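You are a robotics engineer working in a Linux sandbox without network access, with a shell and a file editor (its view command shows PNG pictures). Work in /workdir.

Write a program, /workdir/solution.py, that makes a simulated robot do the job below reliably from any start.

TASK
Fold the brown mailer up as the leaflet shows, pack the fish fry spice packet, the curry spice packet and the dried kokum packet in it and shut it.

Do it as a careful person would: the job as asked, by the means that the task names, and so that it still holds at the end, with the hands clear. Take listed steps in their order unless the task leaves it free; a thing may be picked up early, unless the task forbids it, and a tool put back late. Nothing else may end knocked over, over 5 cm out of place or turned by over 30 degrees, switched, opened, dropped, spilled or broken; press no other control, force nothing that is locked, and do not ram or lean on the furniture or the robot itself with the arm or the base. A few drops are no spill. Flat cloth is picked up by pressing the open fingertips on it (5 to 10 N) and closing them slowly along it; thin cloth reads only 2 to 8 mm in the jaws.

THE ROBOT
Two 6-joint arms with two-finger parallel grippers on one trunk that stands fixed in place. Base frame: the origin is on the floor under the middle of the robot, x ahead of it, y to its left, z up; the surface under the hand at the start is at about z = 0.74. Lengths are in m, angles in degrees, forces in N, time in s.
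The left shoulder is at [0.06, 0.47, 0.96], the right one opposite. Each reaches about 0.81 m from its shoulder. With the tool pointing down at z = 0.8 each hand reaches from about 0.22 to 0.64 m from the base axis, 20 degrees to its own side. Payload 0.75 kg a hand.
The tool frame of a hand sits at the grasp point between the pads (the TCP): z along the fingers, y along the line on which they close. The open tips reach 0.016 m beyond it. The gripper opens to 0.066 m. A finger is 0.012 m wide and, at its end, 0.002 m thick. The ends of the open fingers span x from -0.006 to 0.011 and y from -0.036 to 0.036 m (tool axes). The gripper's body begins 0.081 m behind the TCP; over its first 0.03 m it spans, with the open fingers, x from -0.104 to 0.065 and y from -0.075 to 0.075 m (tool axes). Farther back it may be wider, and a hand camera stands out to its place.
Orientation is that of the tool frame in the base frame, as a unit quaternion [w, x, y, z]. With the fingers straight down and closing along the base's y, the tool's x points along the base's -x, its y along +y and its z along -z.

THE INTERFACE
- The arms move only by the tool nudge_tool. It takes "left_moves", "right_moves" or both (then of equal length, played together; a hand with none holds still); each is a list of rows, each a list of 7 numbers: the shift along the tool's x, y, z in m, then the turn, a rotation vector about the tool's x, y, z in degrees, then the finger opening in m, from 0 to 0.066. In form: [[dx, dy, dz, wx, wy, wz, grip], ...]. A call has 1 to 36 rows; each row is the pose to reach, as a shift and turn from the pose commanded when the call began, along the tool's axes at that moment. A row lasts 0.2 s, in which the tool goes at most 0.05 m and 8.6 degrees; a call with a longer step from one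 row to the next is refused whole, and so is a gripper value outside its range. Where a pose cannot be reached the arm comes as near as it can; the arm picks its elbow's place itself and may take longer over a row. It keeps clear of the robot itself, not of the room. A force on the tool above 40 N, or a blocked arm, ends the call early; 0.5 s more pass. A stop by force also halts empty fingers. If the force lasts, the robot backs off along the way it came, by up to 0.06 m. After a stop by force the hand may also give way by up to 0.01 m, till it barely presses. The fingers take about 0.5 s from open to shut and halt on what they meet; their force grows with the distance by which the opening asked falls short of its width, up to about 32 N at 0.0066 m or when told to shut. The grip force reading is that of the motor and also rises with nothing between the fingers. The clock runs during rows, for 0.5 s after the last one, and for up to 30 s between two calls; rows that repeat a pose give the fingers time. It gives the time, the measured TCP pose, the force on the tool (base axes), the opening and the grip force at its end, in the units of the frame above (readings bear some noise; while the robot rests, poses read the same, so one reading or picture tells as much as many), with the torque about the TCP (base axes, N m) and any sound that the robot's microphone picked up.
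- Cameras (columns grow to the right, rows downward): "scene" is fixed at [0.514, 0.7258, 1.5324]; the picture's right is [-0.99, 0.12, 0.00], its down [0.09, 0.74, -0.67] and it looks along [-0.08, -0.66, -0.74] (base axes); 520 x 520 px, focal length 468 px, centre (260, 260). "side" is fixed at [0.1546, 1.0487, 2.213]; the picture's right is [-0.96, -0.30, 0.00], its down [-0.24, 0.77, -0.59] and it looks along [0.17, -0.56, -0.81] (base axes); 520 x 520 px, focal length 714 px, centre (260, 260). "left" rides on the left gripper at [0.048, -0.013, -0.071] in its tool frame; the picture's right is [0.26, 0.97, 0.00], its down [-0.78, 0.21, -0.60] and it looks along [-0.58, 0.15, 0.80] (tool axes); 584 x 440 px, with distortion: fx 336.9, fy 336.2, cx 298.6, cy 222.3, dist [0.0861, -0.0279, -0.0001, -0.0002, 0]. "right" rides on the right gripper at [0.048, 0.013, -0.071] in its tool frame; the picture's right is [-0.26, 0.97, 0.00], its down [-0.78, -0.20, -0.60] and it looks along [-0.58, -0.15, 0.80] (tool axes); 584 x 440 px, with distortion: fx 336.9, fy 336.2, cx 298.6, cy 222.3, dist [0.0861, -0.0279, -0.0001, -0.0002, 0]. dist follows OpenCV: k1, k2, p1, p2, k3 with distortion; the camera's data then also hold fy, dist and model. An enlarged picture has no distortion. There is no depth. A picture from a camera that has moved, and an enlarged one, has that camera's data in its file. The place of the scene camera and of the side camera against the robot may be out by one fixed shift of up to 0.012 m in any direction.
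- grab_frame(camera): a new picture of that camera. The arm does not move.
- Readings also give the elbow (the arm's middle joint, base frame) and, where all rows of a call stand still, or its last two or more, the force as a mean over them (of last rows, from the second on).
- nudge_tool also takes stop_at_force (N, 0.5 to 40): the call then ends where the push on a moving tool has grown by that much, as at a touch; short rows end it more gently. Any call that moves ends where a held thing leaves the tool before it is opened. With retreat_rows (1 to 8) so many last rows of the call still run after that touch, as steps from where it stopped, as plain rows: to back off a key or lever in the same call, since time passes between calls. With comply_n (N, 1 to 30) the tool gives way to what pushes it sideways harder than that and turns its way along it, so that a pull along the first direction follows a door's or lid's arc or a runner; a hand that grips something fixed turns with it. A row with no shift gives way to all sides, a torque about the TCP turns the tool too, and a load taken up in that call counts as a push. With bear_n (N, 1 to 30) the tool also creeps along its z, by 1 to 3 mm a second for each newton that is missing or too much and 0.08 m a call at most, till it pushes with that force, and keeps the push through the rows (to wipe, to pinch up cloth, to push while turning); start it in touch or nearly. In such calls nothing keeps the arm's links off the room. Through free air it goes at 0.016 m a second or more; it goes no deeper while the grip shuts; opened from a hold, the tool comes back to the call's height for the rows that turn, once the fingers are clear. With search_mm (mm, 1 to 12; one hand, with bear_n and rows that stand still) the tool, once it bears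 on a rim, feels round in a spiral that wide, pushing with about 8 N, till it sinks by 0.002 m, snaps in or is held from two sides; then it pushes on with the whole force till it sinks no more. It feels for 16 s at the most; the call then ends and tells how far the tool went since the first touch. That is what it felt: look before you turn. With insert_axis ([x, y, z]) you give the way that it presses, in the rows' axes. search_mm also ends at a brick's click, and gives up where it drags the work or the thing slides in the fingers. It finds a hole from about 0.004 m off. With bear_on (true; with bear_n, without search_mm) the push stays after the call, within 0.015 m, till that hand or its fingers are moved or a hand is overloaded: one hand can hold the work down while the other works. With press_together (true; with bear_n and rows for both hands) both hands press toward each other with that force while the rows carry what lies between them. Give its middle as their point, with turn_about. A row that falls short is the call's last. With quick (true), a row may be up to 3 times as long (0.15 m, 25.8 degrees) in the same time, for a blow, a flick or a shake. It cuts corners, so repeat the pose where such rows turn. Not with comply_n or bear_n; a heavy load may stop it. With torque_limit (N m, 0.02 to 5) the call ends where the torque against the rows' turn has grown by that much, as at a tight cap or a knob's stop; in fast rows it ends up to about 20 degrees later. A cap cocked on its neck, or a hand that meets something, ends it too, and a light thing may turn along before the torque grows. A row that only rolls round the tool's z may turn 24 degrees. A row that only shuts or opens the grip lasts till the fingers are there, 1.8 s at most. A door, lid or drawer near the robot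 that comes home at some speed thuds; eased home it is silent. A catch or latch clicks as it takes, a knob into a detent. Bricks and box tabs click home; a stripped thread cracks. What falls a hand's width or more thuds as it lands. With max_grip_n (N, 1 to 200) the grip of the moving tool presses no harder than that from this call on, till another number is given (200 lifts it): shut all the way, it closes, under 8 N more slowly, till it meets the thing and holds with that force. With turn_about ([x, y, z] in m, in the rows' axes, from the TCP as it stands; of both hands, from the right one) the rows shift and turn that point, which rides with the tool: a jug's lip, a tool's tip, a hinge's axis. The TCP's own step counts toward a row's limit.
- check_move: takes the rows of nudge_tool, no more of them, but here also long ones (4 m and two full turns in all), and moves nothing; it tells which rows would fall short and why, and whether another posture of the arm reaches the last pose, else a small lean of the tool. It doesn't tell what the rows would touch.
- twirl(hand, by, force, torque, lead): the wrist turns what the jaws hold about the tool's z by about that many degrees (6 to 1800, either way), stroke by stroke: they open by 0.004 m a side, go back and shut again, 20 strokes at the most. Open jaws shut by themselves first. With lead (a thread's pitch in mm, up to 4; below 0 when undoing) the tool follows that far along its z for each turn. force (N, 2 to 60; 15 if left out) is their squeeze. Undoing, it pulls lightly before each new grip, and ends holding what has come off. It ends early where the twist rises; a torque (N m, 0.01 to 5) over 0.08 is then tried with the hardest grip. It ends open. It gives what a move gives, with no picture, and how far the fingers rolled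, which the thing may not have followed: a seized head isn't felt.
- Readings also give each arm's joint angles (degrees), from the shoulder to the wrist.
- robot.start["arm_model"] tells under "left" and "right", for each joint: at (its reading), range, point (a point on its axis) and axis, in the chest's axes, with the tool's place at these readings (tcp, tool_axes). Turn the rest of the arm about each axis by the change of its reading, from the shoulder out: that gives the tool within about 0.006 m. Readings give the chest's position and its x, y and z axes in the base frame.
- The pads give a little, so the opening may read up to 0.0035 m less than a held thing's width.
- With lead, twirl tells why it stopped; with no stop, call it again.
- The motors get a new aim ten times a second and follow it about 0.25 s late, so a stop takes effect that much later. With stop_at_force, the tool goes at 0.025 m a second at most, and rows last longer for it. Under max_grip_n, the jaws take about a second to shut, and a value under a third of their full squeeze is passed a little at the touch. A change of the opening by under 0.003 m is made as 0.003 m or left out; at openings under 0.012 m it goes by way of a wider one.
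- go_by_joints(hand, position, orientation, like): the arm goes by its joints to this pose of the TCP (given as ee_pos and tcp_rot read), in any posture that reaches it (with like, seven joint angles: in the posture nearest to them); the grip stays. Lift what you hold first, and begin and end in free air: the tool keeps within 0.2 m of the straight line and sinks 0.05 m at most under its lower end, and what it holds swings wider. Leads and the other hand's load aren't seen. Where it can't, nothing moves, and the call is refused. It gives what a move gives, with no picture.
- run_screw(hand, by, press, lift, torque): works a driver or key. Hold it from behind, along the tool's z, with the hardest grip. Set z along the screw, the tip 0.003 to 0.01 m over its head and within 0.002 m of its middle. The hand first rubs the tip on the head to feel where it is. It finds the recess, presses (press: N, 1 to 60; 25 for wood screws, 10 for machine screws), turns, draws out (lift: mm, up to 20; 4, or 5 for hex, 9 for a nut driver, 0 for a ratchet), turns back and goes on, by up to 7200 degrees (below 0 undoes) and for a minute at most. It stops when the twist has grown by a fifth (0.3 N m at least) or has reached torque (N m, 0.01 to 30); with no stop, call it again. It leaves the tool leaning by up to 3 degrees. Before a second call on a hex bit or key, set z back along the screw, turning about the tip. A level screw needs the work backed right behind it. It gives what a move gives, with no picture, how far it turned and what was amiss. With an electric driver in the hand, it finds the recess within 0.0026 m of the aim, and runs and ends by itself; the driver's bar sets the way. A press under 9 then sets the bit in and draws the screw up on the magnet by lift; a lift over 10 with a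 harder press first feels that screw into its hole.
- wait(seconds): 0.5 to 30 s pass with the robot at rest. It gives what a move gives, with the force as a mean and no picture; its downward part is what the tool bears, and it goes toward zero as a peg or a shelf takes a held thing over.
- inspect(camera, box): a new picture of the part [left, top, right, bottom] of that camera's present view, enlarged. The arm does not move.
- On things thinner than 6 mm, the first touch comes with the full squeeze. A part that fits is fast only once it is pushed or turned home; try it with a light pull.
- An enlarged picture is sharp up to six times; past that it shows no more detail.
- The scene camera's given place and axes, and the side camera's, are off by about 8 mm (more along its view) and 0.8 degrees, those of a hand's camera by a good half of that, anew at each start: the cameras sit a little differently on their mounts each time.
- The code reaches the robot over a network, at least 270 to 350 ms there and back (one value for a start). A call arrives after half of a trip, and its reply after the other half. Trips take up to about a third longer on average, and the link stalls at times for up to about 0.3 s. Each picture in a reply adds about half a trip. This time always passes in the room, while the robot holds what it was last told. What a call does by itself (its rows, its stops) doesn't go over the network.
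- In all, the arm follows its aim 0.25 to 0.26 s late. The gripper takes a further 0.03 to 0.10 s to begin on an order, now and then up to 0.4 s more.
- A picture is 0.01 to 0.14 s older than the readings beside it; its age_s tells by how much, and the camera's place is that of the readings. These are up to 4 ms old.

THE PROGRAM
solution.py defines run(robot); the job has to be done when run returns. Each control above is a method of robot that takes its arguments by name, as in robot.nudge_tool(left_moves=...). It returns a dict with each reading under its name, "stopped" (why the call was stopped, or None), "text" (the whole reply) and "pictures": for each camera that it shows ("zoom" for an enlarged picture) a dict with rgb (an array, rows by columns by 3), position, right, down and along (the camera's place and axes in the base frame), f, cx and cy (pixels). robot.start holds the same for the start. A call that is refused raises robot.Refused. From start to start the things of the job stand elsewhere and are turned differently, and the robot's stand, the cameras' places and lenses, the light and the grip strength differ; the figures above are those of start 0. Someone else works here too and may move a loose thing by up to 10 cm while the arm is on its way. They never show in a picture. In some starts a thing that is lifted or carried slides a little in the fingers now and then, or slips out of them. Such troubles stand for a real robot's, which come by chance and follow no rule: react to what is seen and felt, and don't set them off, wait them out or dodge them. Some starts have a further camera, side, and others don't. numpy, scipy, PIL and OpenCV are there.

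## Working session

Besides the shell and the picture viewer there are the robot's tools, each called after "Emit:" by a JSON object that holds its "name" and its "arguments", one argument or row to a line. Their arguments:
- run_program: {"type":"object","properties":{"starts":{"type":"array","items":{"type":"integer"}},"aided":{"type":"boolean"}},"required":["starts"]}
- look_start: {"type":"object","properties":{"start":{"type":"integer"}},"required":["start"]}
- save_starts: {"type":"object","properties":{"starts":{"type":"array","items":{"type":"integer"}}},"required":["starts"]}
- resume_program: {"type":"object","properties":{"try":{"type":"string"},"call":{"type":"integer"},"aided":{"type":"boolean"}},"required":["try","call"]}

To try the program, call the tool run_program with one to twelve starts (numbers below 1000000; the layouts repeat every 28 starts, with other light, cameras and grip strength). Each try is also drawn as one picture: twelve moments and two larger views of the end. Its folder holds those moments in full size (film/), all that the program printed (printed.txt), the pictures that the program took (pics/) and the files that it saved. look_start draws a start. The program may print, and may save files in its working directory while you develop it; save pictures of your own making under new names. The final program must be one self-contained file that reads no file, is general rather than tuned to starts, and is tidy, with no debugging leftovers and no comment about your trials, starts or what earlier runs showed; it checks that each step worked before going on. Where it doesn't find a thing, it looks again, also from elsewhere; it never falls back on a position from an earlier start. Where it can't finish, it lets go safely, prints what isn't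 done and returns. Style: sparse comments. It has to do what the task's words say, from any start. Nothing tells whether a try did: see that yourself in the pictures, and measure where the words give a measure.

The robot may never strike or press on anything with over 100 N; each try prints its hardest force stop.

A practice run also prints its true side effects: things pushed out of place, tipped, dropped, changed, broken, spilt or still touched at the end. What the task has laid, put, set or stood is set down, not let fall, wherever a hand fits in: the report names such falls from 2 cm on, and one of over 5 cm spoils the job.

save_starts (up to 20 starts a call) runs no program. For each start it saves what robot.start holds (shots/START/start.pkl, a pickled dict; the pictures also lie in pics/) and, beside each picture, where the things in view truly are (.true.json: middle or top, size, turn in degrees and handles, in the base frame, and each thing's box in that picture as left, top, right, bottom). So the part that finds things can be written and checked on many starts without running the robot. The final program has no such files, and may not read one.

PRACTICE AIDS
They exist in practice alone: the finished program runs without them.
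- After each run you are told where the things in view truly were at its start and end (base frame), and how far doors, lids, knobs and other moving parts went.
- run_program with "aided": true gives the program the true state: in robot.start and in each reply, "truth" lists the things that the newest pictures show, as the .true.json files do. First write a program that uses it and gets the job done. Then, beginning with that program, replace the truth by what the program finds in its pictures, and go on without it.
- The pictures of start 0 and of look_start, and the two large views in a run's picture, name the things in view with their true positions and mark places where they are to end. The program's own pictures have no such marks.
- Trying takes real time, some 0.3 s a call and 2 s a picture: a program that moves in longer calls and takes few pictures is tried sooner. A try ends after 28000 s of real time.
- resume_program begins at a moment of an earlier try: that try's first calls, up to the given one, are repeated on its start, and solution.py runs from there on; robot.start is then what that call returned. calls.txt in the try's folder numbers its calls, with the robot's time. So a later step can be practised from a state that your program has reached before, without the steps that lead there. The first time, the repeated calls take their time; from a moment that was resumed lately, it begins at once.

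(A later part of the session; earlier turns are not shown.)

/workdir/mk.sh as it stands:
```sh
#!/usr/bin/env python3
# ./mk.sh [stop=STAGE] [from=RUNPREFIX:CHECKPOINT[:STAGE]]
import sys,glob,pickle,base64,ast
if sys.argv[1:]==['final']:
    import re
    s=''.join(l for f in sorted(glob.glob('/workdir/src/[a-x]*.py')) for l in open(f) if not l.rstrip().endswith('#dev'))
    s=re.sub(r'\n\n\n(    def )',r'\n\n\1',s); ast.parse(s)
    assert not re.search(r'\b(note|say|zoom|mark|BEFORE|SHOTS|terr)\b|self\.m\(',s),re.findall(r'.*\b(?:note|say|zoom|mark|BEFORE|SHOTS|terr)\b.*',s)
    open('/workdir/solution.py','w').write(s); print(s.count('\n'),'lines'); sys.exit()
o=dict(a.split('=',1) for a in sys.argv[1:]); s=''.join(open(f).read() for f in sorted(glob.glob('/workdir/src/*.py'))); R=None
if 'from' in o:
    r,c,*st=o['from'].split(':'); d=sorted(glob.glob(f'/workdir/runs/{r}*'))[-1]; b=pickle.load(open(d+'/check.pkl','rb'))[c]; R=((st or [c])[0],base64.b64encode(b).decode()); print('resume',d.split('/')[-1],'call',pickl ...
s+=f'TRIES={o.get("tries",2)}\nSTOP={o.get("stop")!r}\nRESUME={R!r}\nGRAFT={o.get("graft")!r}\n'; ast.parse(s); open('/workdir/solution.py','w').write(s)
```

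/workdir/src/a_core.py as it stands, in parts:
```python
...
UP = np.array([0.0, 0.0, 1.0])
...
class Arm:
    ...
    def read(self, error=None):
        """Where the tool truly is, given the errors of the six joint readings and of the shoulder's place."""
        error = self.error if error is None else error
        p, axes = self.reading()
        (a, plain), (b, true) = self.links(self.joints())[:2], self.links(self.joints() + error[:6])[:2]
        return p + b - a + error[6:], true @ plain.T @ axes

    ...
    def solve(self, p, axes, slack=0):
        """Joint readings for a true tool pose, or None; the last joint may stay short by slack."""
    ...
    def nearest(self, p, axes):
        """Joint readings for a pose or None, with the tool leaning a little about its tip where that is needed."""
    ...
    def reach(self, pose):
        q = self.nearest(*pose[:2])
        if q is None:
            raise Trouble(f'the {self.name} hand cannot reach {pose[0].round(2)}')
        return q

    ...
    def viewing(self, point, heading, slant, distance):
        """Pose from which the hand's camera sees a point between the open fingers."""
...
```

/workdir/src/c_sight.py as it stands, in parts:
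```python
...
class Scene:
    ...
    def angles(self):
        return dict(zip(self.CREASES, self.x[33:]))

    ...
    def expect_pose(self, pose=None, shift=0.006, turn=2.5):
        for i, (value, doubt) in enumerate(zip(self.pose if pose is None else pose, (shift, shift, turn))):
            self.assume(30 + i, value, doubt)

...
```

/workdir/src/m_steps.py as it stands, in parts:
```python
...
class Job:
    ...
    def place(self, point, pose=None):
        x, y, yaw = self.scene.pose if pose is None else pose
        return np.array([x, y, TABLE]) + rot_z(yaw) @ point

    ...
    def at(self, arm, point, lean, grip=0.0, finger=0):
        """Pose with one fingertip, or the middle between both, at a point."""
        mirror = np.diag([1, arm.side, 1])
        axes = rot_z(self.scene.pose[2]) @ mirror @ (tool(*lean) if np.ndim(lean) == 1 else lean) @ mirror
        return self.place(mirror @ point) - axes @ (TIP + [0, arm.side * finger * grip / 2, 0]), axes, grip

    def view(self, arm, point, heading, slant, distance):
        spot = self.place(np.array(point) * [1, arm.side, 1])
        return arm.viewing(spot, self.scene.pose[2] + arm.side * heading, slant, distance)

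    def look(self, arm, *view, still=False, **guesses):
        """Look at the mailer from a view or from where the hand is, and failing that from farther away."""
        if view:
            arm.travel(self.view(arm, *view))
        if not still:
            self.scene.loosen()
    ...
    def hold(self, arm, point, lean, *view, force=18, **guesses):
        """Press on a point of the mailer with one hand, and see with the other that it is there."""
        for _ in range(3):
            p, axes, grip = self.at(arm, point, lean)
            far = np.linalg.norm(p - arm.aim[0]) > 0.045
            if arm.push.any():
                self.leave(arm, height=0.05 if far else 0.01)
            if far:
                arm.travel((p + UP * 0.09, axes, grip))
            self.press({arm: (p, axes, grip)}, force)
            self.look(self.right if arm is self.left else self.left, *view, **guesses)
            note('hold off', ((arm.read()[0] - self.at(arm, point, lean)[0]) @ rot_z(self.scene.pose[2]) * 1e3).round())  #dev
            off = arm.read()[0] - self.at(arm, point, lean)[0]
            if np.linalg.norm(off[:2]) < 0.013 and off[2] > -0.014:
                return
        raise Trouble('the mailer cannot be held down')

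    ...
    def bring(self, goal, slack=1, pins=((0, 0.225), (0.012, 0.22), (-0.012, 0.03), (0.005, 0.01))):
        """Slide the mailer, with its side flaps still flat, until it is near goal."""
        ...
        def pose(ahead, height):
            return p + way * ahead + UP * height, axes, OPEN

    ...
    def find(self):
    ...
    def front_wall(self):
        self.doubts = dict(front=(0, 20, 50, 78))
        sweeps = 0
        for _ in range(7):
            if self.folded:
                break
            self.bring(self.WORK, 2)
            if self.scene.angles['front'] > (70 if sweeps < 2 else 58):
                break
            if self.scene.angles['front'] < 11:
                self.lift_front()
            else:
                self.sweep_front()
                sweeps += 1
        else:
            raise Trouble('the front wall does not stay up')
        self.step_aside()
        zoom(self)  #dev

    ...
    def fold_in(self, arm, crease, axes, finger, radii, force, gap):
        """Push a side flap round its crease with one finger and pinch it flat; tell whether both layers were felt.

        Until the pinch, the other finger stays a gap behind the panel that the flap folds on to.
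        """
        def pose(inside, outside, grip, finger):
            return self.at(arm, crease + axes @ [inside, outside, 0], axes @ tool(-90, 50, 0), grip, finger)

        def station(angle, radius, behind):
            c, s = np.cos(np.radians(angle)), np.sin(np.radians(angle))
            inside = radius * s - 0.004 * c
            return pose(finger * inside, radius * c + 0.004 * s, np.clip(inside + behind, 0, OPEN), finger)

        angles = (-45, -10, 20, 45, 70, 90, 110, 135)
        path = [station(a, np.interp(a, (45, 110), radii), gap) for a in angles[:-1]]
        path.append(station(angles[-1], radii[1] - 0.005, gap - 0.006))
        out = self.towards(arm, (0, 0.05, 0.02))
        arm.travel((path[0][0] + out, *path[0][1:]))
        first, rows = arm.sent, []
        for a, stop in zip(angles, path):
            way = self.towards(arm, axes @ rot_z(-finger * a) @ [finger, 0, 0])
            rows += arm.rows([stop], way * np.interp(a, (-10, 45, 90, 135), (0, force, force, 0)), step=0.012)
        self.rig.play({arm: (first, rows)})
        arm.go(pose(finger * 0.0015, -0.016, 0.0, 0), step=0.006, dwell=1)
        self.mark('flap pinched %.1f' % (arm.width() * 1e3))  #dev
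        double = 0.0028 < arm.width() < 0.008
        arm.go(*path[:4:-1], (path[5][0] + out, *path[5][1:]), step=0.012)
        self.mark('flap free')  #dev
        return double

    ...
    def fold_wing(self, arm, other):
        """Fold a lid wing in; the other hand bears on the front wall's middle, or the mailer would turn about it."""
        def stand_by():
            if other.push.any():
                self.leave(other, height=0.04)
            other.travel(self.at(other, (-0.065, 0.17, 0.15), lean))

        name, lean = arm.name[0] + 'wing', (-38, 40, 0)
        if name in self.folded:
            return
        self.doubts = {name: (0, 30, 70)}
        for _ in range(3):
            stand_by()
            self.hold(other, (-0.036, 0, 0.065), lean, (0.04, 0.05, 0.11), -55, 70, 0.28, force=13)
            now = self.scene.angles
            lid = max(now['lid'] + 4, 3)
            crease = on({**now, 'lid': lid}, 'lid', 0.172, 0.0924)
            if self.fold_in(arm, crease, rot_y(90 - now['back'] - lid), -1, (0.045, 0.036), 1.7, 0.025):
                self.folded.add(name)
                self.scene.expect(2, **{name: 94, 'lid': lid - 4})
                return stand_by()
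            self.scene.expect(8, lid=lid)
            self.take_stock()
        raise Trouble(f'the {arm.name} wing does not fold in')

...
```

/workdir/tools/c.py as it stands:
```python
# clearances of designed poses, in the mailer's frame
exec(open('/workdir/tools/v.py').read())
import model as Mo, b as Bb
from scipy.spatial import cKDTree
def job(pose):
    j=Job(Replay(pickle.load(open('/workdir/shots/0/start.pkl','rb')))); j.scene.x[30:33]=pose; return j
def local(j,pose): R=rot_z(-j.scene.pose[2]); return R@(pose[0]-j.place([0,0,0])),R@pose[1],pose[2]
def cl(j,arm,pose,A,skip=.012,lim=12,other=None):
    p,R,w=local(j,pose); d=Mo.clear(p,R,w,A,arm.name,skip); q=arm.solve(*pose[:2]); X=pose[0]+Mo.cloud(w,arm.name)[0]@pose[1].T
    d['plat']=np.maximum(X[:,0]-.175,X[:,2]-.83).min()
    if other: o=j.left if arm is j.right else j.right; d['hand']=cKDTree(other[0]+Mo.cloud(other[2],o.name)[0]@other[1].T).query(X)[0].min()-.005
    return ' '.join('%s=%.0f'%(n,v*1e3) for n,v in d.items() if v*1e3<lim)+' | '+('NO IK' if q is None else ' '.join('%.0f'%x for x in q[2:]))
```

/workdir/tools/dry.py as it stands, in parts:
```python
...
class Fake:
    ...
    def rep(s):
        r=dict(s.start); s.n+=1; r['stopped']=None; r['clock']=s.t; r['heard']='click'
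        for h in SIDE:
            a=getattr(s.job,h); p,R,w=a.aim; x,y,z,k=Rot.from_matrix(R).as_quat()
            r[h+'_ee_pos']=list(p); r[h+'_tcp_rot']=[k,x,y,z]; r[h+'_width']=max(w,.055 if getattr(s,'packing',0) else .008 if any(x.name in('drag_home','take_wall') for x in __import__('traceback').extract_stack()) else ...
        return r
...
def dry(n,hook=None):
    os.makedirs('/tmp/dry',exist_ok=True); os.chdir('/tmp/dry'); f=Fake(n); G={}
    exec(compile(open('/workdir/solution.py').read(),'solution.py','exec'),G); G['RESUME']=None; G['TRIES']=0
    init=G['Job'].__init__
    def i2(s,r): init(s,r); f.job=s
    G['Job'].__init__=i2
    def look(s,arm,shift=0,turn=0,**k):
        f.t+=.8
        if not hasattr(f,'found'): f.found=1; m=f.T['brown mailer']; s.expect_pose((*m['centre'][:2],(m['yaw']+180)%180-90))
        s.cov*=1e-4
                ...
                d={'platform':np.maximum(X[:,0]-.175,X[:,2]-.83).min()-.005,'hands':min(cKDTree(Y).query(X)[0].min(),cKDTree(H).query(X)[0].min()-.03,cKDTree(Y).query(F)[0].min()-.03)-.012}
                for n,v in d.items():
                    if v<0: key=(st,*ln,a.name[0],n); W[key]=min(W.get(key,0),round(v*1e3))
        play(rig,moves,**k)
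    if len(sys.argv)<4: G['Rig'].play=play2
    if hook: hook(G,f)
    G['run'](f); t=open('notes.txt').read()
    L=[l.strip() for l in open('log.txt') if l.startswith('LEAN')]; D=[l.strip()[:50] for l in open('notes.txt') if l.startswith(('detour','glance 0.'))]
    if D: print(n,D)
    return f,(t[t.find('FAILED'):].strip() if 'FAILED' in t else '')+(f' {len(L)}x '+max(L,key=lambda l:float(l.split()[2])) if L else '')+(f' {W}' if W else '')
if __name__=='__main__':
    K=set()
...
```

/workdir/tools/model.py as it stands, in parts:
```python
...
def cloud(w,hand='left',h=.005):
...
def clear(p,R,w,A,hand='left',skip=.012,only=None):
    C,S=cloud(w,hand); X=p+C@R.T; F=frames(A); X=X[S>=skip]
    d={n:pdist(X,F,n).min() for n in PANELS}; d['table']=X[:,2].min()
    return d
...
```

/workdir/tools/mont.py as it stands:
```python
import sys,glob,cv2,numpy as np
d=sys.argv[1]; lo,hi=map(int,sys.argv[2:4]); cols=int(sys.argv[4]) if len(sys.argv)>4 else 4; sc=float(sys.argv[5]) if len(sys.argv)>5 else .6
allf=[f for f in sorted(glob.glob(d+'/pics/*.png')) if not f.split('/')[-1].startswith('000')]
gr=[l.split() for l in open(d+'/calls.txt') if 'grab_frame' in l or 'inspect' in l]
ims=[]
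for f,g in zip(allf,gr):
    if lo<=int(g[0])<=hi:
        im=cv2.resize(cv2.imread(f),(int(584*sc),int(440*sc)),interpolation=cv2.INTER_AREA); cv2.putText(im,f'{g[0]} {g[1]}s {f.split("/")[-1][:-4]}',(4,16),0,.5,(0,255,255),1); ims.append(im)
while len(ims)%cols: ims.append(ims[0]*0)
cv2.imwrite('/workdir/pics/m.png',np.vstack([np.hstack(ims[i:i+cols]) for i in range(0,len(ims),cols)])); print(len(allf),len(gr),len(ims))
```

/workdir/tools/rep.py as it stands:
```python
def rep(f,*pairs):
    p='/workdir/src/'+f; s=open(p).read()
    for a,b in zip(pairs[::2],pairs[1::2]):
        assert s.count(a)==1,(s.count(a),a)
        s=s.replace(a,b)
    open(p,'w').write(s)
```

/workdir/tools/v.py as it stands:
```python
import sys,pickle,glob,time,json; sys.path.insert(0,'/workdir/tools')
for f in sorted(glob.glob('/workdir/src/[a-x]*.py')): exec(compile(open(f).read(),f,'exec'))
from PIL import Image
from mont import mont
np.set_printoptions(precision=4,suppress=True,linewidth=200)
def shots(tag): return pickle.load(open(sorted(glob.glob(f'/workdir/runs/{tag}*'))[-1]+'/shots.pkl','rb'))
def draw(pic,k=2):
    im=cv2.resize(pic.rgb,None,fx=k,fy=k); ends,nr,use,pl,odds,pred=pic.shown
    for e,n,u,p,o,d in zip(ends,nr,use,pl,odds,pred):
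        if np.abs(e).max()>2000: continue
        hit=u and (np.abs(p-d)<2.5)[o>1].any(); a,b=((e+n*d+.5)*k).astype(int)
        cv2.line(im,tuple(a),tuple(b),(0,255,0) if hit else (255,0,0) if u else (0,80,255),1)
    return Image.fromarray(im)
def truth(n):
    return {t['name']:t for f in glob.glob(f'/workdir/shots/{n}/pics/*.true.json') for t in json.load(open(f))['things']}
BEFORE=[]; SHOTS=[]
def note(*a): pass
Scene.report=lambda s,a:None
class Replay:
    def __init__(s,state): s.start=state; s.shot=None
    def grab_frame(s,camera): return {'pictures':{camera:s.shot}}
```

Emit:
{"name": "resume_program", "arguments": {
  "try": "096_start156",
  "call": 323,
  "aided": true
}}

```text
start 156: the program ran to its end; ended at 657 s after 0 calls; force stops 0; side effects: spice mailer front is still touched; sour fruit is still touched; picture: runs/098_start156/film.png
truly, at the start (base frame, m): brown mailer middle [0.308, 0.189, 0.741], turned -127.0 degrees; fish fry spice packet middle [0.586, -0.201, 0.752], turned 140.0 degrees; brown mailer inside top [0.311, 0.187, 0.743], turned -127.0 degrees; curry spice packet middle [0.521, -0.27, 0.752], turned 133.0 degrees; dried kokum packet middle [0.456, -0.339, 0.752], turned 139.0 degrees; brown mailer back wall middle [0.379, 0.136, 0.741], turned to -0.0 degrees (shut 90.0, open 0.0); brown mailer right back ear middle [0.304, 0.039, 0.741], turned to 0.0 degrees (shut 90.0, open 0.0); brown mailer right outer wall middle [0.224, 0.077, 0.741], turned to -0.0 degrees (shut 90.0, open 0.0); brown mailer lid middle [0.448, 0.085, 0.741], turned to -0.0 degrees (shut 90.0, open 0.0); brown mailer right lid wing middle [0.376, -0.01, 0.741], turned to 0.0 degrees (shut 90.0, open 0.0); brown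 mailer right wall top middle [0.2, 0.045, 0.741], turned to -0.0 degrees (shut 90.0, open 0.0); brown mailer front wall middle [0.238, 0.242, 0.741], turned to -0.0 degrees (shut 90.0, open 0.0); brown mailer right front ear middle [0.165, 0.143, 0.741], turned to -0.0 degrees (shut 90.0, open 0.0); brown mailer left back ear middle [0.451, 0.236, 0.741], turned to 0.0 degrees (shut 90.0, open 0.0); brown mailer right inner wall middle [0.177, 0.014, 0.741], turned to -0.0 degrees (shut 90.0, open 0.0); brown mailer tuck flap middle [0.514, 0.035, 0.741], turned to -0.0 degrees (shut 90.0, open 0.0)
truly, at the end (base frame, m): brown mailer middle [0.327, 0.111, 0.747], turned -86.0 degrees; fish fry spice packet middle [0.326, 0.11, 0.757], turned 94.0 degrees; brown mailer inside top [0.331, 0.111, 0.749], turned -86.0 degrees; curry spice packet middle [0.325, 0.105, 0.773], turned 93.0 degrees; dried kokum packet middle [0.324, 0.1, 0.789], turned 93.0 degrees; brown mailer front wall middle [0.271, 0.107, 0.777], turned to 88.3 degrees (shut 90.0, open 0.0); brown mailer back wall middle [0.374, 0.114, 0.79], turned to 89.8 degrees (shut 90.0, open 0.0); brown mailer left lid wing middle [0.356, 0.232, 0.874], turned to -3.2 degrees (shut 90.0, open 0.0); brown mailer left front ear middle [0.287, 0.208, 0.779], turned to 89.4 degrees (shut 90.0, open 0.0); brown mailer lid middle [0.363, 0.113, 0.875], turned to 1.7 degrees (shut 90.0, open 0.0); brown mailer left inner wall middle [0.316, 0.206, 0.784], turned to 86.2 degrees (shut 90.0, open 0.0); brown mailer left wall top middle [0.312, 0.21, 0.82], turned to 93.2 degrees (shut 90.0, open 0.0); brown mailer right front ear middle [0.3, 0.008, 0.779], turned to 89.5 degrees (shut 90.0, open 0.0); brown mailer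 right inner wall middle [0.329, 0.014, 0.784], turned to 84.6 degrees (shut 90.0, open 0.0); brown mailer right wall top middle [0.325, 0.01, 0.82], turned to 94.8 degrees (shut 90.0, open 0.0); brown mailer left outer wall middle [0.316, 0.214, 0.784], turned to 89.6 degrees (shut 90.0, open 0.0)
truly, parts that move: brown mailer back wall turns from 90 (shut) to 0 (open) degrees: -0 at the start, -0.1 to 151.2 on the way, 89.8 at the end; brown mailer right back ear turns from 90 (shut) to 0 (open) degrees: 0 at the start, -44.5 to 172 on the way, 89.5 at the end; brown mailer right outer wall turns from 90 (shut) to 0 (open) degrees: -0 at the start, -0.1 to 90.3 on the way, 89.6 at the end; brown mailer lid turns from 90 (shut) to 0 (open) degrees: -0 at the start, -61.9 to 14.5 on the way, 1.7 at the end; brown mailer right lid wing turns from 90 (shut) to 0 (open) degrees: 0 at the start, -5.1 to 0.7 on the way, -1.3 at the end; brown mailer right wall top turns from 90 (shut) to 0 (open) degrees: -0 at the start, -0.1 to 99 on the way, 94.8 at the end; brown mailer front wall turns from 90 (shut) to 0 (open) degrees: -0 at the start, -0 to 135 on the way, 88.3 at the end; brown mailer right front ear turns from 90 (shut) to 0 (open) degrees: -0 at the start, -1.4 to 172 on the way, 89.5 at the end
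tip left [-32. 159. 172.] F [ 1. -0.  1.] w 0.066
tip right [-37.   4.  51.] F [-0.  0. 16.] w 0.0
truth 327 110 5 4/7 back=90 front=88 lfe=90 lid=2 lin=86 lout=90 ltop=93 lwing=-3 rfe=90 rin=85 rtop=95
```

```bash
cd /workdir && for d in runs/09[457]_*; do echo -n "${d:5} "; awk '/>> left_wing/{f=1} />> shut/{f=0} f' $d/notes.txt | grep -E 'hold off|flap pinched' | sed -E 's/hold off //; s/^[0-9]+ flap pinched ([0-9.]+) \| ([^a-z]*).*/w\1 \2|/' | tr -s ' ' | tr '\n' ' '; echo; done
```

```text
094_start100 [-3. 1. 3.] w4.1 330 111 0 3/0 | [-3. 7. 3.] w4.4 329 109 0 3/1 | 
094_start108 [ 1. -2. 3.] w4.3 328 114 0 2/0 | [1. 6. 6.] w4.3 326 112 2 3/2 | 
094_start117 [ 1. -2. 4.] w2.6 325 106 0 1/1 | [ 2. -6. 4.] w4.3 325 106 0 1/0 | [1. 7. 3.] w4.1 323 103 1 2/1 | 
094_start121 [-2. -4. 3.] w3.8 328 109 -1 2/0 | [-0. 10. 7.] w4.1 327 108 0 2/1 | 
094_start123 [ 0. -2. 0.] w0.0 307 95 -1 3/0 | [-1. -3. 4.] w4.8 305 97 0 5/0 | [1. 4. 2.] w3.8 301 97 0 4/0 | 
094_start124 [ 1. -1. 2.] w4.6 314 109 0 2/0 | [-4. 3. 4.] w4.9 313 107 0 2/1 | 
094_start125 [ 0. -1. 3.] w4.3 332 110 0 2/0 | [-4. 7. 2.] w4.7 331 109 0 2/1 | 
094_start126 [-2. 1. 3.] w3.9 322 110 -1 2/0 | [-1. 7. 5.] w4.1 320 109 1 2/1 | 
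094_start127 [-0. -2. 3.] w4.3 331 109 0 2/0 | [-0. 5. 4.] w4.0 330 107 0 3/1 | 
094_start130 [-1. -1. 1.] w4.3 322 117 0 3/0 | [ 3. 9. -1.] w4.3 320 114 1 3/2 | 
094_start135 [ 0. -1. 8.] w4.3 323 111 0 2/0 | [-4. 3. 6.] w4.6 321 109 0 2/1 | 
094_start6 [-1. -1. 4.] w4.3 331 116 0 3/0 | [-1. 8. 2.] w4.0 329 114 0 3/1 | 
095_start137 [-2. 2. 5.] w4.6 326 106 0 1/0 | [-3. -0. 5.] w5.0 325 104 1 1/1 | 
095_start138 [-2. -0. 4.] w4.4 325 110 0 1/0 | [-3. 4. 2.] w4.7 324 108 1 1/1 | 
095_start139 [-2. -7. 5.] w3.8 328 112 0 2/0 | [-4. 8. 5.] w5.1 327 110 0 2/0 | 
095_start140 [ 2. -1. 2.] w4.3 329 113 0 3/0 | [-5. 1. 2.] w4.3 327 113 0 3/1 | 
095_start141 [-3. -0. 5.] w3.8 328 111 0 2/0 | [0. 9. 2.] w4.9 327 107 0 2/1 | 
095_start142 [ 0. -0. 4.] w4.3 322 107 0 2/0 | [-1. 3. 3.] w4.6 321 105 0 3/0 | 
095_start143 [-4. 1. 3.] w4.2 325 110 -1 1/0 | [-1. 10. 1.] w4.2 323 107 0 1/1 | 
095_start144 [-0. -1. 5.] w4.3 322 112 0 3/1 | [-2. 2. 5.] w5.0 321 110 0 3/1 | 
095_start145 [-2. 1. 2.] w4.1 326 109 0 2/0 | [-2. 6. 2.] w4.4 325 107 0 2/0 | 
095_start146 [-2. 1. 3.] w4.3 331 111 0 2/0 | [-5. 1. 1.] w4.9 329 111 0 1/1 | 
095_start147 [-2. 1. 3.] w4.7 316 109 0 1/0 | [-2. 2. 4.] w4.7 315 108 0 2/1 | 
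095_start148 [ 0. -0. 5.] w3.8 319 114 0 2/0 | [-4. 7. 6.] w3.8 318 113 0 3/1 | 
097_start152 [ 0. -1. 3.] w3.8 318 108 0 3/0 | [-3. 3. 5.] w3.8 315 110 0 4/0 | 
097_start156 [ 0. -2. -0.] w3.9 332 117 -1 2/0 | [-3. 9. 2.] w4.8 330 115 0 2/1 | 
```

```bash
cd /workdir && awk '/>> left_wing/{f=1} />> right_wing/{f=0} f' runs/094_start117/log.txt | cut -c1-100 | head -14;  awk '/>> left_wing/{f=1} />> right_wing/{f=0} f' runs/095_start140/log.txt | cut -c1-100 | head -14; sed -n 1,200p tools/model.py | grep -n -A22 'def cloud' | cut -c1-220
```

```text
## 312 618s >> left_wing
313 622s r [319  13 871] [1 0 0] F [-1  0 -2] w0.0  | 326 106 -1 1/0 front=89 lid=2 ltop=93 lwing=-4
314 626s r [261 -65 903] [-1 -2 -1] F [ 1  4 -2] w0.0  | 326 106 -1 1/0 lfe=90 lout=90 ltop=93 lwing
315 628s r [278 110 911] [-1  2  2] F [ 0 -4  1] w0.0  | 326 106 -1 1/0 back=90 front=89 lfe=90 lid=
316 629s r [279 109 832] [0 1 2] F [0 1 1] w0.0  | 326 106 -1 1/0 back=90 front=89 lfe=90 lid=2 lin=
317 630s r [279 107 823] [ 0 -1  1] F [ 1  1 17] w0.0  | 326 106 -1 1/0 back=90 front=90 lfe=90 lid=
318 632s l [272 263 924] [-2  1 -1] F [1 0 1] w65.8  | 326 106 -1 1/0 back=90 front=90 lfe=90 lid=2 
## 319 look l 60/m14 -5 10 2.5 front=89(90) back=89(90) lid=3(2) tuck=73(75) lfe=90(90) lbe=90 lout=
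## hold off [ 1. -2.  4.]
320 635s l [394 309 897] [ 0  1 -2] F [-3  0  1] w0.0  | 326 106 0 1/0 back=90 front=90 lfe=90 lid=2
321 640s l [357 203 873] [-1  1  0] F [-2  2  0] w44.1  | 326 106 0 1/0 back=91 front=90 lbe=90 lid=
322 642s l [360 204 875] [ 1 -2  1] F [ 1 -2  0] w2.6  | 325 106 0 1/1 back=91 front=90 lbe=90 lid=8
## 322 flap pinched 2.6 | 325 106 0 1/1 back=91 front=90 lbe=90 lid=8 lin=87 lout=90 ltop=93 lwing=4
323 645s l [348 275 892] [-1  0 -1] F [ 2 -2 -3] w66.1  | 325 106 -1 1/0 back=91 front=89 lfe=90 lid
## 312 611s >> left_wing
313 615s r [326  16 872] [2 1 0] F [ 0  1 -2] w0.0  | 329 113 -1 3/0 front=90 ltop=93 lwing=-3 rbe=9
314 619s r [268 -64 903] [ 0 -1 -1] F [ 1  3 -2] w0.0  | 329 113 -1 3/0 lfe=90 lin=86 lout=90 ltop=9
315 620s r [288 108 912] [0 0 3] F [-2 -4  0] w0.0  | 329 113 -1 3/0 back=90 front=90 lfe=90 ltop=93
316 622s r [288 108 833] [0 0 3] F [0 1 1] w0.0  | 329 113 -1 3/0 back=90 front=90 lfe=90 lin=86 lto
317 623s r [288 106 821] [ 0 -3 -1] F [ 0 -1 15] w0.0  | 329 113 -1 3/0 back=90 front=89 lfe=90 lin=
318 625s l [279 271 924] [-1  1 -1] F [-2 -1  1] w65.5  | 329 113 -1 3/0 back=90 front=90 lfe=90 lin
## 319 look l 77 -1 2 1.2 front=90(90) back=90(90) tuck=73 lfe=89(90) lbe=89 lout=89 ltop=92(93) lin
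## hold off [ 2. -1.  2.]
320 628s l [397 303 899] [1 1 2] F [-2  1  1] w0.0  | 329 113 -1 3/0 back=90 front=90 lfe=90 lin=86 
321 632s l [366 203 873] [ 0  2 -1] F [-1  3  1] w44.1  | 329 113 -1 3/0 back=90 front=89 lbe=90 lid
322 634s l [366 203 874] [-1 -2  0] F [-1 -1  0] w4.3  | 329 113 0 3/0 back=90 front=89 lbe=90 lid=5
## 322 flap pinched 4.3 | 329 113 0 3/0 back=90 front=89 lbe=90 lid=5 lin=87 lout=90 ltop=92 lwing=1
323 637s l [355 274 892] [-2  0 -1] F [ 1 -1 -2] w62.4  | 329 113 0 3/0 back=90 front=89 lfe=90 lin=
40:def cloud(w,hand='left',h=.005):
41-    P=[];S=[]
42-    for s in np.arange(0,.0971,h*.8):
43-        x0,x1=-.006-.316*min(s,.076),.006+.276*min(s,.076); y0,y1=w/2+.052*s,w/2+.002+.36*min(s,.065)
44-        for k in(1,-1):
45-            for x in(x0,(x0+x1)/2,x1):
46-                for y in(y0,y1): P.append([x,k*y,.016-s]); S.append(s)
47-    cy=-.013*SIDE[hand]
48-    B=np.vstack([_box((-.025,.025),(-.075,.075),(-.107,-.081),h),_box((-.04,.03),(-.035,.035),(-.14,-.107),h*1.5),_box((-.108,-.06),(-.022,.022),(-.14,-.09),h),_box((-.06,-.03),(-.022,.022),(-.14,-.11),h*1.5),_box((.0
49-    return np.vstack([P,B]),np.r_[S,np.full(len(B),.1)]
50-def clear(p,R,w,A,hand='left',skip=.012,only=None):
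51-    C,S=cloud(w,hand); X=p+C@R.T; F=frames(A); X=X[S>=skip]
52-    d={n:pdist(X,F,n).min() for n in PANELS}; d['table']=X[:,2].min()
53-    return d
54-def show(scenes,out='/workdir/view/m1.png',views=((0,0),(90,0),(0,90)),px=220,k=520,c=(0,0,.1)):
55-    im=Image.new('RGB',(px*len(scenes),px*len(views)),'white'); D=ImageDraw.Draw(im)
56-    for i,(A,hands,*lab) in enumerate(scenes):
57-        F=frames(A)
58-        for j,(az,el) in enumerate(views):
59-            V=Rz(az)@Ry(el); f=lambda X:[(i*px+px/2-k*q[1],j*px+px/2-k*q[2]) for q in (np.atleast_2d(X)-c)@V]
60-            for n,pp in PANELS.items():
61-                R,t=F[n]; Q=f(np.c_[pp[3],np.zeros(len(pp[3]))]@R.T+t); D.line(Q+Q[:1],fill=(160,90,0))
62-            for p,R,w,h in hands:
```

```bash
cd /workdir && ./mk.sh && cat > /tmp/s1.py <<'EOF'
exec(open('/workdir/tools/c.py').read())
A=dict(front=90,back=90,lid=3,tuck=75,lout=90,ltop=92,lin=88,rout=90,rtop=92,rin=88,lfe=90,lbe=90,rfe=90,rbe=90,lwing=-3,rwing=-3)
poses=[(0.33,0.11,2),(0.312,0.114,8),(0.31,0.1,-4),(0.305,0.125,2)]
J=[job(np.array(p)) for p in poses]
def ev(pt,lean):
    out=[]
    for nm in('left','right'):
        B=dict(A,lwing=94 if nm=='left' else -3); worst={}; ok=0; q4=[]
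        for j in J:
            arm=getattr(j,nm); pose=j.at(arm,pt,lean); X=pose[0]+Mo.cloud(0,nm)[0]@pose[1].T
            worst['plat']=min(worst.get('plat',1),np.maximum(X[:,0]-.175,X[:,2]-.83).min())
            qs=[arm.solve(pose[0]+UP*z,pose[1]) for z in(0,.09)]; ok+=all(q is not None for q in qs); q4+=[q[4] for q in qs if q is not None]
        j=J[0]; arm=getattr(j,nm); p,R,w=local(j,j.at(arm,pt,lean))
        for t in(65,90):
            for z in(0,.03,.06,.09):
                for n,v in Mo.clear(p+UP*z,R,w,dict(B,tuck=t),nm).items(): worst[n]=min(worst.get(n,1),v)
        out.append(nm[0]+' ik%d q4 %.0f '%(ok,min(q4,default=0))+' '.join('%s=%.0f'%(n,v*1e3) for n,v in worst.items() if v<.025))
    h,t=np.radians(lean[:2]); t+=np.radians(15.4)
    print(pt,lean,'ang %.0f'%np.degrees(np.arctan2(np.cos(t),np.sin(t)*np.cos(h))),' | '.join(out))
for h in(-38,-50,-60):
    for t in(40,48,55,62): ev((-.036,0,.07),(h,t,0))
for h in(-30,-45,-60):
    for t in(30,40,50): ev((-.015,0,.051),(h,t,0))
EOF
python3 /tmp/s1.py
```

```text
Traceback (most recent call last):
  File "/tmp/s1.py", line 1, in <module>
    exec(open('/workdir/tools/c.py').read())
    ~~~~^^^^^^^^^^^^^^^^^^^^^^^^^^^^^^^^^^^^
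  File "<string>", line 2, in <module>
  File "<string>", line 4, in <module>
  File "/workdir/tools/mont.py", line 2, in <module>
    d=sys.argv[1]; lo,hi=map(int,sys.argv[2:4]); cols=int(sys.argv[4]) if len(sys.argv)>4 else 4; sc=float(sys.argv[5]) if len(sys.argv)>5 else .6
      ~~~~~~~~^^^
IndexError: list index out of range
```

```bash
cd /workdir && mv tools/mont.py tools/sheet.py && head -8 tools/v.py | cut -c1-200; grep -l mont tools/*.py zm sn 2>/dev/null; grep -h -o 'mont[a-z]*([^)]*)' tools/*.py zm | head -5; ls tools/__pycache__ | grep mont
```

```text
import sys,pickle,glob,time,json; sys.path.insert(0,'/workdir/tools')
for f in sorted(glob.glob('/workdir/src/[a-x]*.py')): exec(compile(open(f).read(),f,'exec'))
from PIL import Image
from mont import mont
np.set_printoptions(precision=4,suppress=True,linewidth=200)
def shots(tag): return pickle.load(open(sorted(glob.glob(f'/workdir/runs/{tag}*'))[-1]+'/shots.pkl','rb'))
def draw(pic,k=2):
    im=cv2.resize(pic.rgb,None,fx=k,fy=k); ends,nr,use,pl,odds,pred=pic.shown
tools/lay.py
tools/ov.py
tools/sv.py
tools/top.py
tools/v.py
mont(ims,'view/m1.png',6,330,L)
mont(ims,'/workdir/view/m1.png',min(2,len(ims)
mont(ims,'/workdir/view/m1.png',cols,w,[f"{s.get('n','')
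mont(ims[:16],'view/m1.png',4,480,L[:16])
mont(ims[16:],'view/m2.png',4,480,L[16:])ls: cannot access 'tools/__pycache__': No such file or directory
```

```bash
cd /workdir && cat > tools/mont.py <<'EOF'
import numpy as np
from PIL import Image,ImageDraw
def mont(ims,out,cols,w,labels=None):
    ims=[Image.fromarray(np.asarray(i)) for i in ims]; ims=[i.resize((w,int(w*i.height/i.width))) for i in ims]; h=max(i.height for i in ims)
    S=Image.new('RGB',(w*cols,h*-(-len(ims)//cols))); D=ImageDraw.Draw(S)
    for k,i in enumerate(ims):
        S.paste(i,(k%cols*w,k//cols*h))
        if labels: D.text((k%cols*w+3,k//cols*h+3),str(labels[k]),fill='yellow')
    S.save(out)
EOF
python3 /tmp/s1.py
```

```text
(-0.036, 0, 0.07) (-38, 40, 0) ang 41 l ik4 q4 17 plat=7 front=0 tuck=10 lwing=17 | r ik4 q4 27 plat=7 front=0 tuck=10
(-0.036, 0, 0.07) (-38, 48, 0) ang 32 l ik4 q4 20 plat=-8 front=-0 tuck=12 lwing=19 | r ik4 q4 24 plat=-7 front=-0 tuck=12
(-0.036, 0, 0.07) (-38, 55, 0) ang 24 l ik4 q4 26 plat=-16 front=-1 tuck=14 | r ik4 q4 26 plat=-14 front=-1 tuck=14
(-0.036, 0, 0.07) (-38, 62, 0) ang 16 l ik4 q4 36 plat=-24 front=-1 tuck=15 lfe=24 lout=22 | r ik4 q4 29 plat=-22 front=-1 tuck=15 rfe=24 rout=22
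(-0.036, 0, 0.07) (-50, 40, 0) ang 47 l ik4 q4 10 plat=7 front=1 tuck=-1 lwing=7 | r ik4 q4 18 plat=7 front=1 tuck=-1
(-0.036, 0, 0.07) (-50, 48, 0) ang 38 l ik3 q4 11 plat=-2 front=0 tuck=11 lwing=9 | r ik4 q4 12 plat=-2 front=0 tuck=11
(-0.036, 0, 0.07) (-50, 55, 0) ang 29 l ik2 q4 18 plat=-10 front=-1 tuck=12 lwing=11 | r ik4 q4 13 plat=-9 front=-1 tuck=12
(-0.036, 0, 0.07) (-50, 62, 0) ang 19 l ik1 q4 30 plat=-15 front=-1 tuck=13 lfe=23 lout=21 ltop=21 lin=22 lwing=17 | r ik4 q4 17 plat=-13 front=-1 tuck=13 rfe=23 rout=21 rtop=21 rin=22
(-0.036, 0, 0.07) (-60, 40, 0) ang 54 l ik2 q4 9 plat=11 front=2 tuck=-1 lwing=-1 | r ik4 q4 14 plat=13 front=2 tuck=-1
(-0.036, 0, 0.07) (-60, 48, 0) ang 45 l ik1 q4 9 plat=4 front=0 tuck=2 lwing=1 | r ik2 q4 9 plat=6 front=0 tuck=2
(-0.036, 0, 0.07) (-60, 55, 0) ang 35 l ik0 q4 17 plat=-2 front=-1 tuck=7 ltop=25 lwing=3 | r ik2 q4 10 plat=2 front=-1 tuck=7 rtop=25
(-0.036, 0, 0.07) (-60, 62, 0) ang 24 l ik0 q4 30 plat=-2 front=-1 tuck=12 lfe=20 lout=19 ltop=15 lin=16 lwing=6 | r ik3 q4 11 plat=1 front=-1 tuck=12 rfe=20 rout=19 rtop=15 rin=16
(-0.015, 0, 0.051) (-30, 30, 0) ang 49 l ik4 q4 18 plat=13 front=2 tuck=-1 lwing=1 | r ik4 q4 42 plat=13 front=2 tuck=-1
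(-0.015, 0, 0.051) (-30, 40, 0) ang 39 l ik4 q4 21 plat=1 front=-1 tuck=-1 lwing=1 | r ik4 q4 33 plat=1 front=-1 tuck=-1
(-0.015, 0, 0.051) (-30, 50, 0) ang 28 l ik4 q4 27 plat=-11 front=-1 tuck=-0 lfe=24 lout=22 ltop=21 lin=22 lwing=12 | r ik4 q4 30 plat=-9 front=-1 tuck=-0 rfe=24 rout=22 rtop=21 rin=22
(-0.015, 0, 0.051) (-45, 30, 0) ang 54 l ik4 q4 8 plat=18 front=4 lid=25 tuck=-1 lwing=-1 | r ik4 q4 34 plat=20 front=4 lid=25 tuck=-1
(-0.015, 0, 0.051) (-45, 40, 0) ang 44 l ik4 q4 11 plat=8 front=-1 tuck=-1 lwing=-0 | r ik4 q4 20 plat=9 front=-1 tuck=-1
(-0.015, 0, 0.051) (-45, 50, 0) ang 33 l ik4 q4 14 plat=1 front=-1 tuck=-1 lfe=24 lout=22 ltop=20 lin=22 lwing=-1 | r ik4 q4 15 plat=4 front=-1 tuck=-1 rfe=24 rout=22 rtop=20 rin=22
(-0.015, 0, 0.051) (-60, 30, 0) ang 63 l ik0 q4 21 front=6 lid=8 tuck=-1 ltop=22 lin=22 lwing=-1 | r ik4 q4 31 front=6 lid=8 tuck=-1 rtop=22 rin=22 rwing=23
(-0.015, 0, 0.051) (-60, 40, 0) ang 54 l ik1 q4 9 plat=21 front=-0 lid=15 tuck=-1 lfe=13 lout=13 ltop=13 lin=13 lwing=-1 | r ik4 q4 14 plat=21 front=-0 lid=15 tuck=-1 rfe=13 rout=13 rtop=13 rin=13 rwing=23
(-0.015, 0, 0.051) (-60, 50, 0) ang 42 l ik0 q4 11 plat=6 front=-1 lid=24 tuck=-1 lfe=13 lout=13 ltop=10 lin=13 lwing=-0 | r ik1 q4 10 plat=7 front=-1 lid=24 tuck=-1 rfe=13 rout=13 rtop=10 rin=13 rwing=24
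```

```bash
cd /workdir && nproc && python3 - <<'EOF'
import glob,re,collections,numpy as np
D=collections.defaultdict(list)
for d in glob.glob('runs/09[457]_*'):
    st=''
    for l in open(d+'/notes.txt'):
        if '>>' in l: st=l.split()[-1].rstrip('0123456789'); k=0
        if l.startswith('hold off'): D[st].append([float(x) for x in re.findall(r'-?\d+\.',l)])
for s,v in D.items(): v=np.array(v); print(s,len(v),v.min(0),v.max(0),np.sort(v[:,2])[:6])
exec(open('/workdir/tools/rep.py').read())
rep('m_steps.py','''    def view(self, arm, point, heading, slant, distance):
        spot = self.place(np.array(point) * [1, arm.side, 1])
        return arm.viewing(spot, self.scene.pose[2] + arm.side * heading, slant, distance)
''','''    def view(self, arm, point, heading, slant, distance):
        """Pose for looking at a point of the mailer, or a like one that the arm can reach."""
        spot = self.place(np.array(point) * [1, arm.side, 1])
        for turn, steeper in ((0, 0), (15, 0), (0, 15), (-15, 0), (30, 15), (-30, 15)):
            pose = arm.viewing(spot, self.scene.pose[2] + arm.side * (heading + turn), slant - steeper, distance)
            if arm.nearest(*pose[:2]) is not None:
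                break
        return pose
''',
'''        angles = (-45, -10, 20, 45, 70, 90, 110, 135)
        path = [station(a, np.interp(a, (45, 110), radii), gap) for a in angles[:-1]]
''','''        angles = (-62, -10, 20, 45, 70, 90, 110, 135)
        path = [station(a, np.interp(a, (-62, -10, 45, 110), (0.052, radii[0], *radii)), gap) for a in angles[:-1]]
''',
'''        name, lean = arm.name[0] + 'wing', (-38, 40, 0)
''','''        name, lean = arm.name[0] + 'wing', (-38, np.interp(self.scene.pose[0], (0.305, 0.325), (42, 52)), 0)
''',
'''self.hold(other, (-0.036, 0, 0.065), lean''','''self.hold(other, (-0.034, 0, 0.071), lean''')
EOF
./mk.sh && cat > tools/audit.py <<'EOF'
import sys,os,itertools,numpy as np,multiprocessing as mp
sys.path.insert(0,'/workdir/tools'); A=sys.argv[1:]; sys.argv+=['a','b','c']
src=open('/workdir/tools/dry.py').read().split("if __name__")[0].replace("'/tmp/dry'","'/tmp/dry%d'%os.getpid()").replace("if D: print(n,D)","")
exec(src)
def one(a):
    stage,off=a
    def hook(G,f):
        J=G['Job']
        for t,steps in J.TASKS.items():
            def wrap(fn):
                def g(s):
                    s.scene.expect_pose(s.scene.pose+np.array(off)*[1e-3,1e-3,1]); fn(s)
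                g.__name__=fn.__name__; return g
            J.TASKS[t]=tuple(wrap(x) if x.__name__==stage else x for x in steps)
    f,e=dry(0,hook); return stage,off,e
if __name__=='__main__':
    r=eval(A[1]); jobs=[(s,o) for s in A[0].split(',') for o in itertools.product(*r)]
    with mp.Pool(os.cpu_count()) as P:
        for s,o,e in P.imap(one,jobs):
            if 'FAILED' in e: print(s,o,e[16:62],e[e.find("[('"):].replace("'",'').split("('rows")[0][:150].split(', (travel')[0].split(', (go')[0])
EOF
time python3 tools/audit.py left_wing "[(-25,20),(-25,25),(-10,0,10)]"
```

```text
2
back_wall 79 [-4. -8.  2.] [3. 2. 7.] [2. 2. 2. 3. 3. 3.]
front_wall 53 [-5. -6.  3.] [2. 1. 6.] [3. 3. 3. 3. 3. 4.]
right_side 27 [-6. -2.  1.] [2. 2. 6.] [1. 2. 2. 2. 2. 2.]
fold_tuck 26 [-1. -7.  3.] [4. 1. 8.] [3. 3. 4. 4. 5. 5.]
left_wing 28 [-4. -7.  0.] [2. 2. 8.] [ 0. -0.  1.  2.  2.  2.]
right_wing 26 [-5. -0. -1.] [ 3. 10.  7.] [-1.  1.  1.  2.  2.  2.]
left_wing (-25, -25, -10) the left hand cannot reach [0.26 0.27 0.9 ]')  [(right_wing, 1686), (fold_wing, 1669), (stand_by, 1662)
real	0m9.218s
user	0m17.233s
sys	0m0.429s
```

```bash
cd /workdir && python3 - <<'EOF'
exec(open('/workdir/tools/rep.py').read())
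rep('m_steps.py','self.hold(other, (-0.034, 0, 0.071), lean','self.hold(other, (-0.034, 0, 0.069), lean',
'and off[2] > -0.014:','and off[2] > -0.009:',
'''            if self.folded:
                break
            self.bring(self.WORK, 2)
            if self.scene.angles['front'] > (70 if sweeps < 2 else 58):
''','''            if self.scene.angles['lout'] < 15:
                self.bring(self.WORK, 2)
            if self.folded or self.scene.angles['front'] > (70 if sweeps < 2 else 58):
''',
'''        """Fold a lid wing in; the other hand bears on the front wall's middle, or the mailer would turn about it."""
''','''        """Fold a lid wing in; the other hand bears on the front wall's middle, or the mailer would turn about it.

        Its fingers lie as flat as the robot's stand allows, for steep ones slide off the wall and tip the mailer.
        """
''')
EOF
./mk.sh && python3 tools/dry.py 0 && time python3 tools/audit.py hold_front,left_side "[(-24,24),(-20,20),(-8,8)]"; python3 tools/audit.py right_latch,fold_tuck,shut "[(-24,24),(-20,20),(-8,8)]"; python3 tools/audit.py left_wing,shut "[(-40,40),(-40,40),(-14,14)]"
```

```text
0 295 calls 665 s  24x LEAN right 3.5 -4.0 [0.35 0.01 0.82] {('front_wall', 1152, 'l', 'hands'): -3, ('right_latch', 1430, 'r', 'hands'): -1, ('left_wing', 1685, 'r', 'platform'): -7, ('right_wing', 1688, 'l', 'platform'): -9}
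right_latch (24, 20, -8) the right hand cannot reach [0.35 0.04 0.83]') [(g, 12), (right_latch, 1430), (latch, 1303), (press_home, 1282)
left_wing (40, 40, -14) the left hand cannot reach [0.33 0.17 0.88]')  [(right_wing, 1688), (fold_wing, 1672), (hold, 911), (press, 893)
real	0m13.155s
user	0m24.276s
sys	0m0.655s
```

```bash
cd /workdir && cat > /tmp/s2.py <<'EOF'
exec(open('/workdir/tools/c.py').read())
for x in(.335,.325,.315,.305):
    for yaw in(-3,2,8):
        j=job(np.array([x,.11,yaw])); out=[]
        for h,t in((-38,40),(-38,46),(-38,52),(-44,50),(-44,54)):
            v=[]
            for nm in('left','right'):
                arm=getattr(j,nm); pose=j.at(arm,(-.034,0,.069),(h,t,0)); X=pose[0]+Mo.cloud(0,nm)[0]@pose[1].T; d=np.maximum(X[:,0]-.175,X[:,2]-.83); q=[arm.solve(pose[0]+UP*z,pose[1]) for z in(0,.09)]
                v.append('%.0f%s'%(d.min()*1e3,'!'*any(a is None for a in q)))
            out.append('%d,%d: '%(h,t)+'/'.join(v))
        print(x,yaw,'  '.join(out),X[d.argmin()])
EOF
python3 /tmp/s2.py; sed -n 48p tools/model.py
```

```text
0.335 -3 -38,40: 19/17  -38,46: 13/10  -38,52: 10/4  -44,50: 17/10  -44,54: 16/9 [0.1841 0.0512 0.8251]
0.335 2 -38,40: 17/19  -38,46: 10/13  -38,52: 5/9  -44,50: 11/16  -44,54: 10/15 [0.1898 0.0383 0.8251]
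0.335 8 -38,40: 16/22  -38,46: 8/18  -38,52: 1/16  -44,50: 6/24  -44,54: 5/18 [0.1898 0.0762 0.8481]
0.325 -3 -38,40: 13/11  -38,46: 7/4  -38,52: -0/-3  -44,50: 7/3  -44,54: 6/-1 [0.1741 0.0512 0.8251]
0.325 2 -38,40: 12/12  -38,46: 5/7  -38,52: -2/-0  -44,50: 4/6  -44,54: 0/5 [0.1798 0.0383 0.8251]
0.325 8 -38,40: 9/16  -38,46: 4/10  -38,52: -4/6  -44,50: 1/14  -44,54: -5/13 [0.1881 0.0235 0.8251]
0.315 -3 -38,40: 8/6  -38,46: 1/-1  -38,52: -5/-8  -44,50: 1/-2  -44,54: -4/-7 [0.1668 0.0535 0.8226]
0.315 2 -38,40: 6/7  -38,46: -0/1  -38,52: -7/-6  -44,50: -2/0  -44,54: -7/-5 [0.1698 0.0383 0.8251]
0.315 8 -38,40: 6/10  -38,46: -2/4  -38,52: -8/-2  -44,50: -4/4  -44,54: -10/3 [0.1781 0.0235 0.8251]
0.305 -3 -38,40: 6/6  -38,46: -4/-5  -38,52: -10/-12  -44,50: -4/-7  -44,54: -9/-13 [0.1621 0.0581 0.8175]
0.305 2 -38,40: 6/6  -38,46: -5/-5  -38,52: -11/-11  -44,50: -7/-5  -44,54: -12/-10 [0.1647 0.0433 0.82  ]
0.305 8 -38,40: 6/6  -38,46: -5/-2  -38,52: -14/-7  -44,50: -10/-2  -44,54: -14/-5 [0.1681 0.0235 0.8251]
    B=np.vstack([_box((-.025,.025),(-.075,.075),(-.107,-.081),h),_box((-.04,.03),(-.035,.035),(-.14,-.107),h*1.5),_box((-.108,-.06),(-.022,.022),(-.14,-.09),h),_box((-.06,-.03),(-.022,.022),(-.14,-.11),h*1.5),_box((.04,.065),(cy-.018,cy+.018),(-.097,-.071),h),_box((-.03,.03),(-.035,.035),(-.225,-.14),h*2)])
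```

```bash
cd /workdir && python3 - <<'EOF'
exec(open('/workdir/tools/rep.py').read())
rep('m_steps.py','self.hold(other, (-0.034, 0, 0.069), lean','self.hold(other, (-0.035, 0, 0.068), lean',
'np.interp(self.scene.pose[0], (0.305, 0.325), (42, 52))','np.interp(self.scene.pose[0], (0.312, 0.335), (40, 48))')
EOF
./mk.sh && python3 tools/dry.py 0; ./mk.sh tries=4 stop=left_latch from=097_start152:hold_front graft="j.scene.expect(8,lbe=-30,rbe=-30)"
```

```text
0 295 calls 664 s  24x LEAN right 3.5 -4.0 [0.35 0.01 0.82] {('front_wall', 1152, 'l', 'hands'): -3, ('right_latch', 1430, 'r', 'hands'): -1, ('left_wing', 1685, 'r', 'platform'): -4, ('right_wing', 1688, 'l', 'platform'): -4}
resume 097_start152 call 117
```

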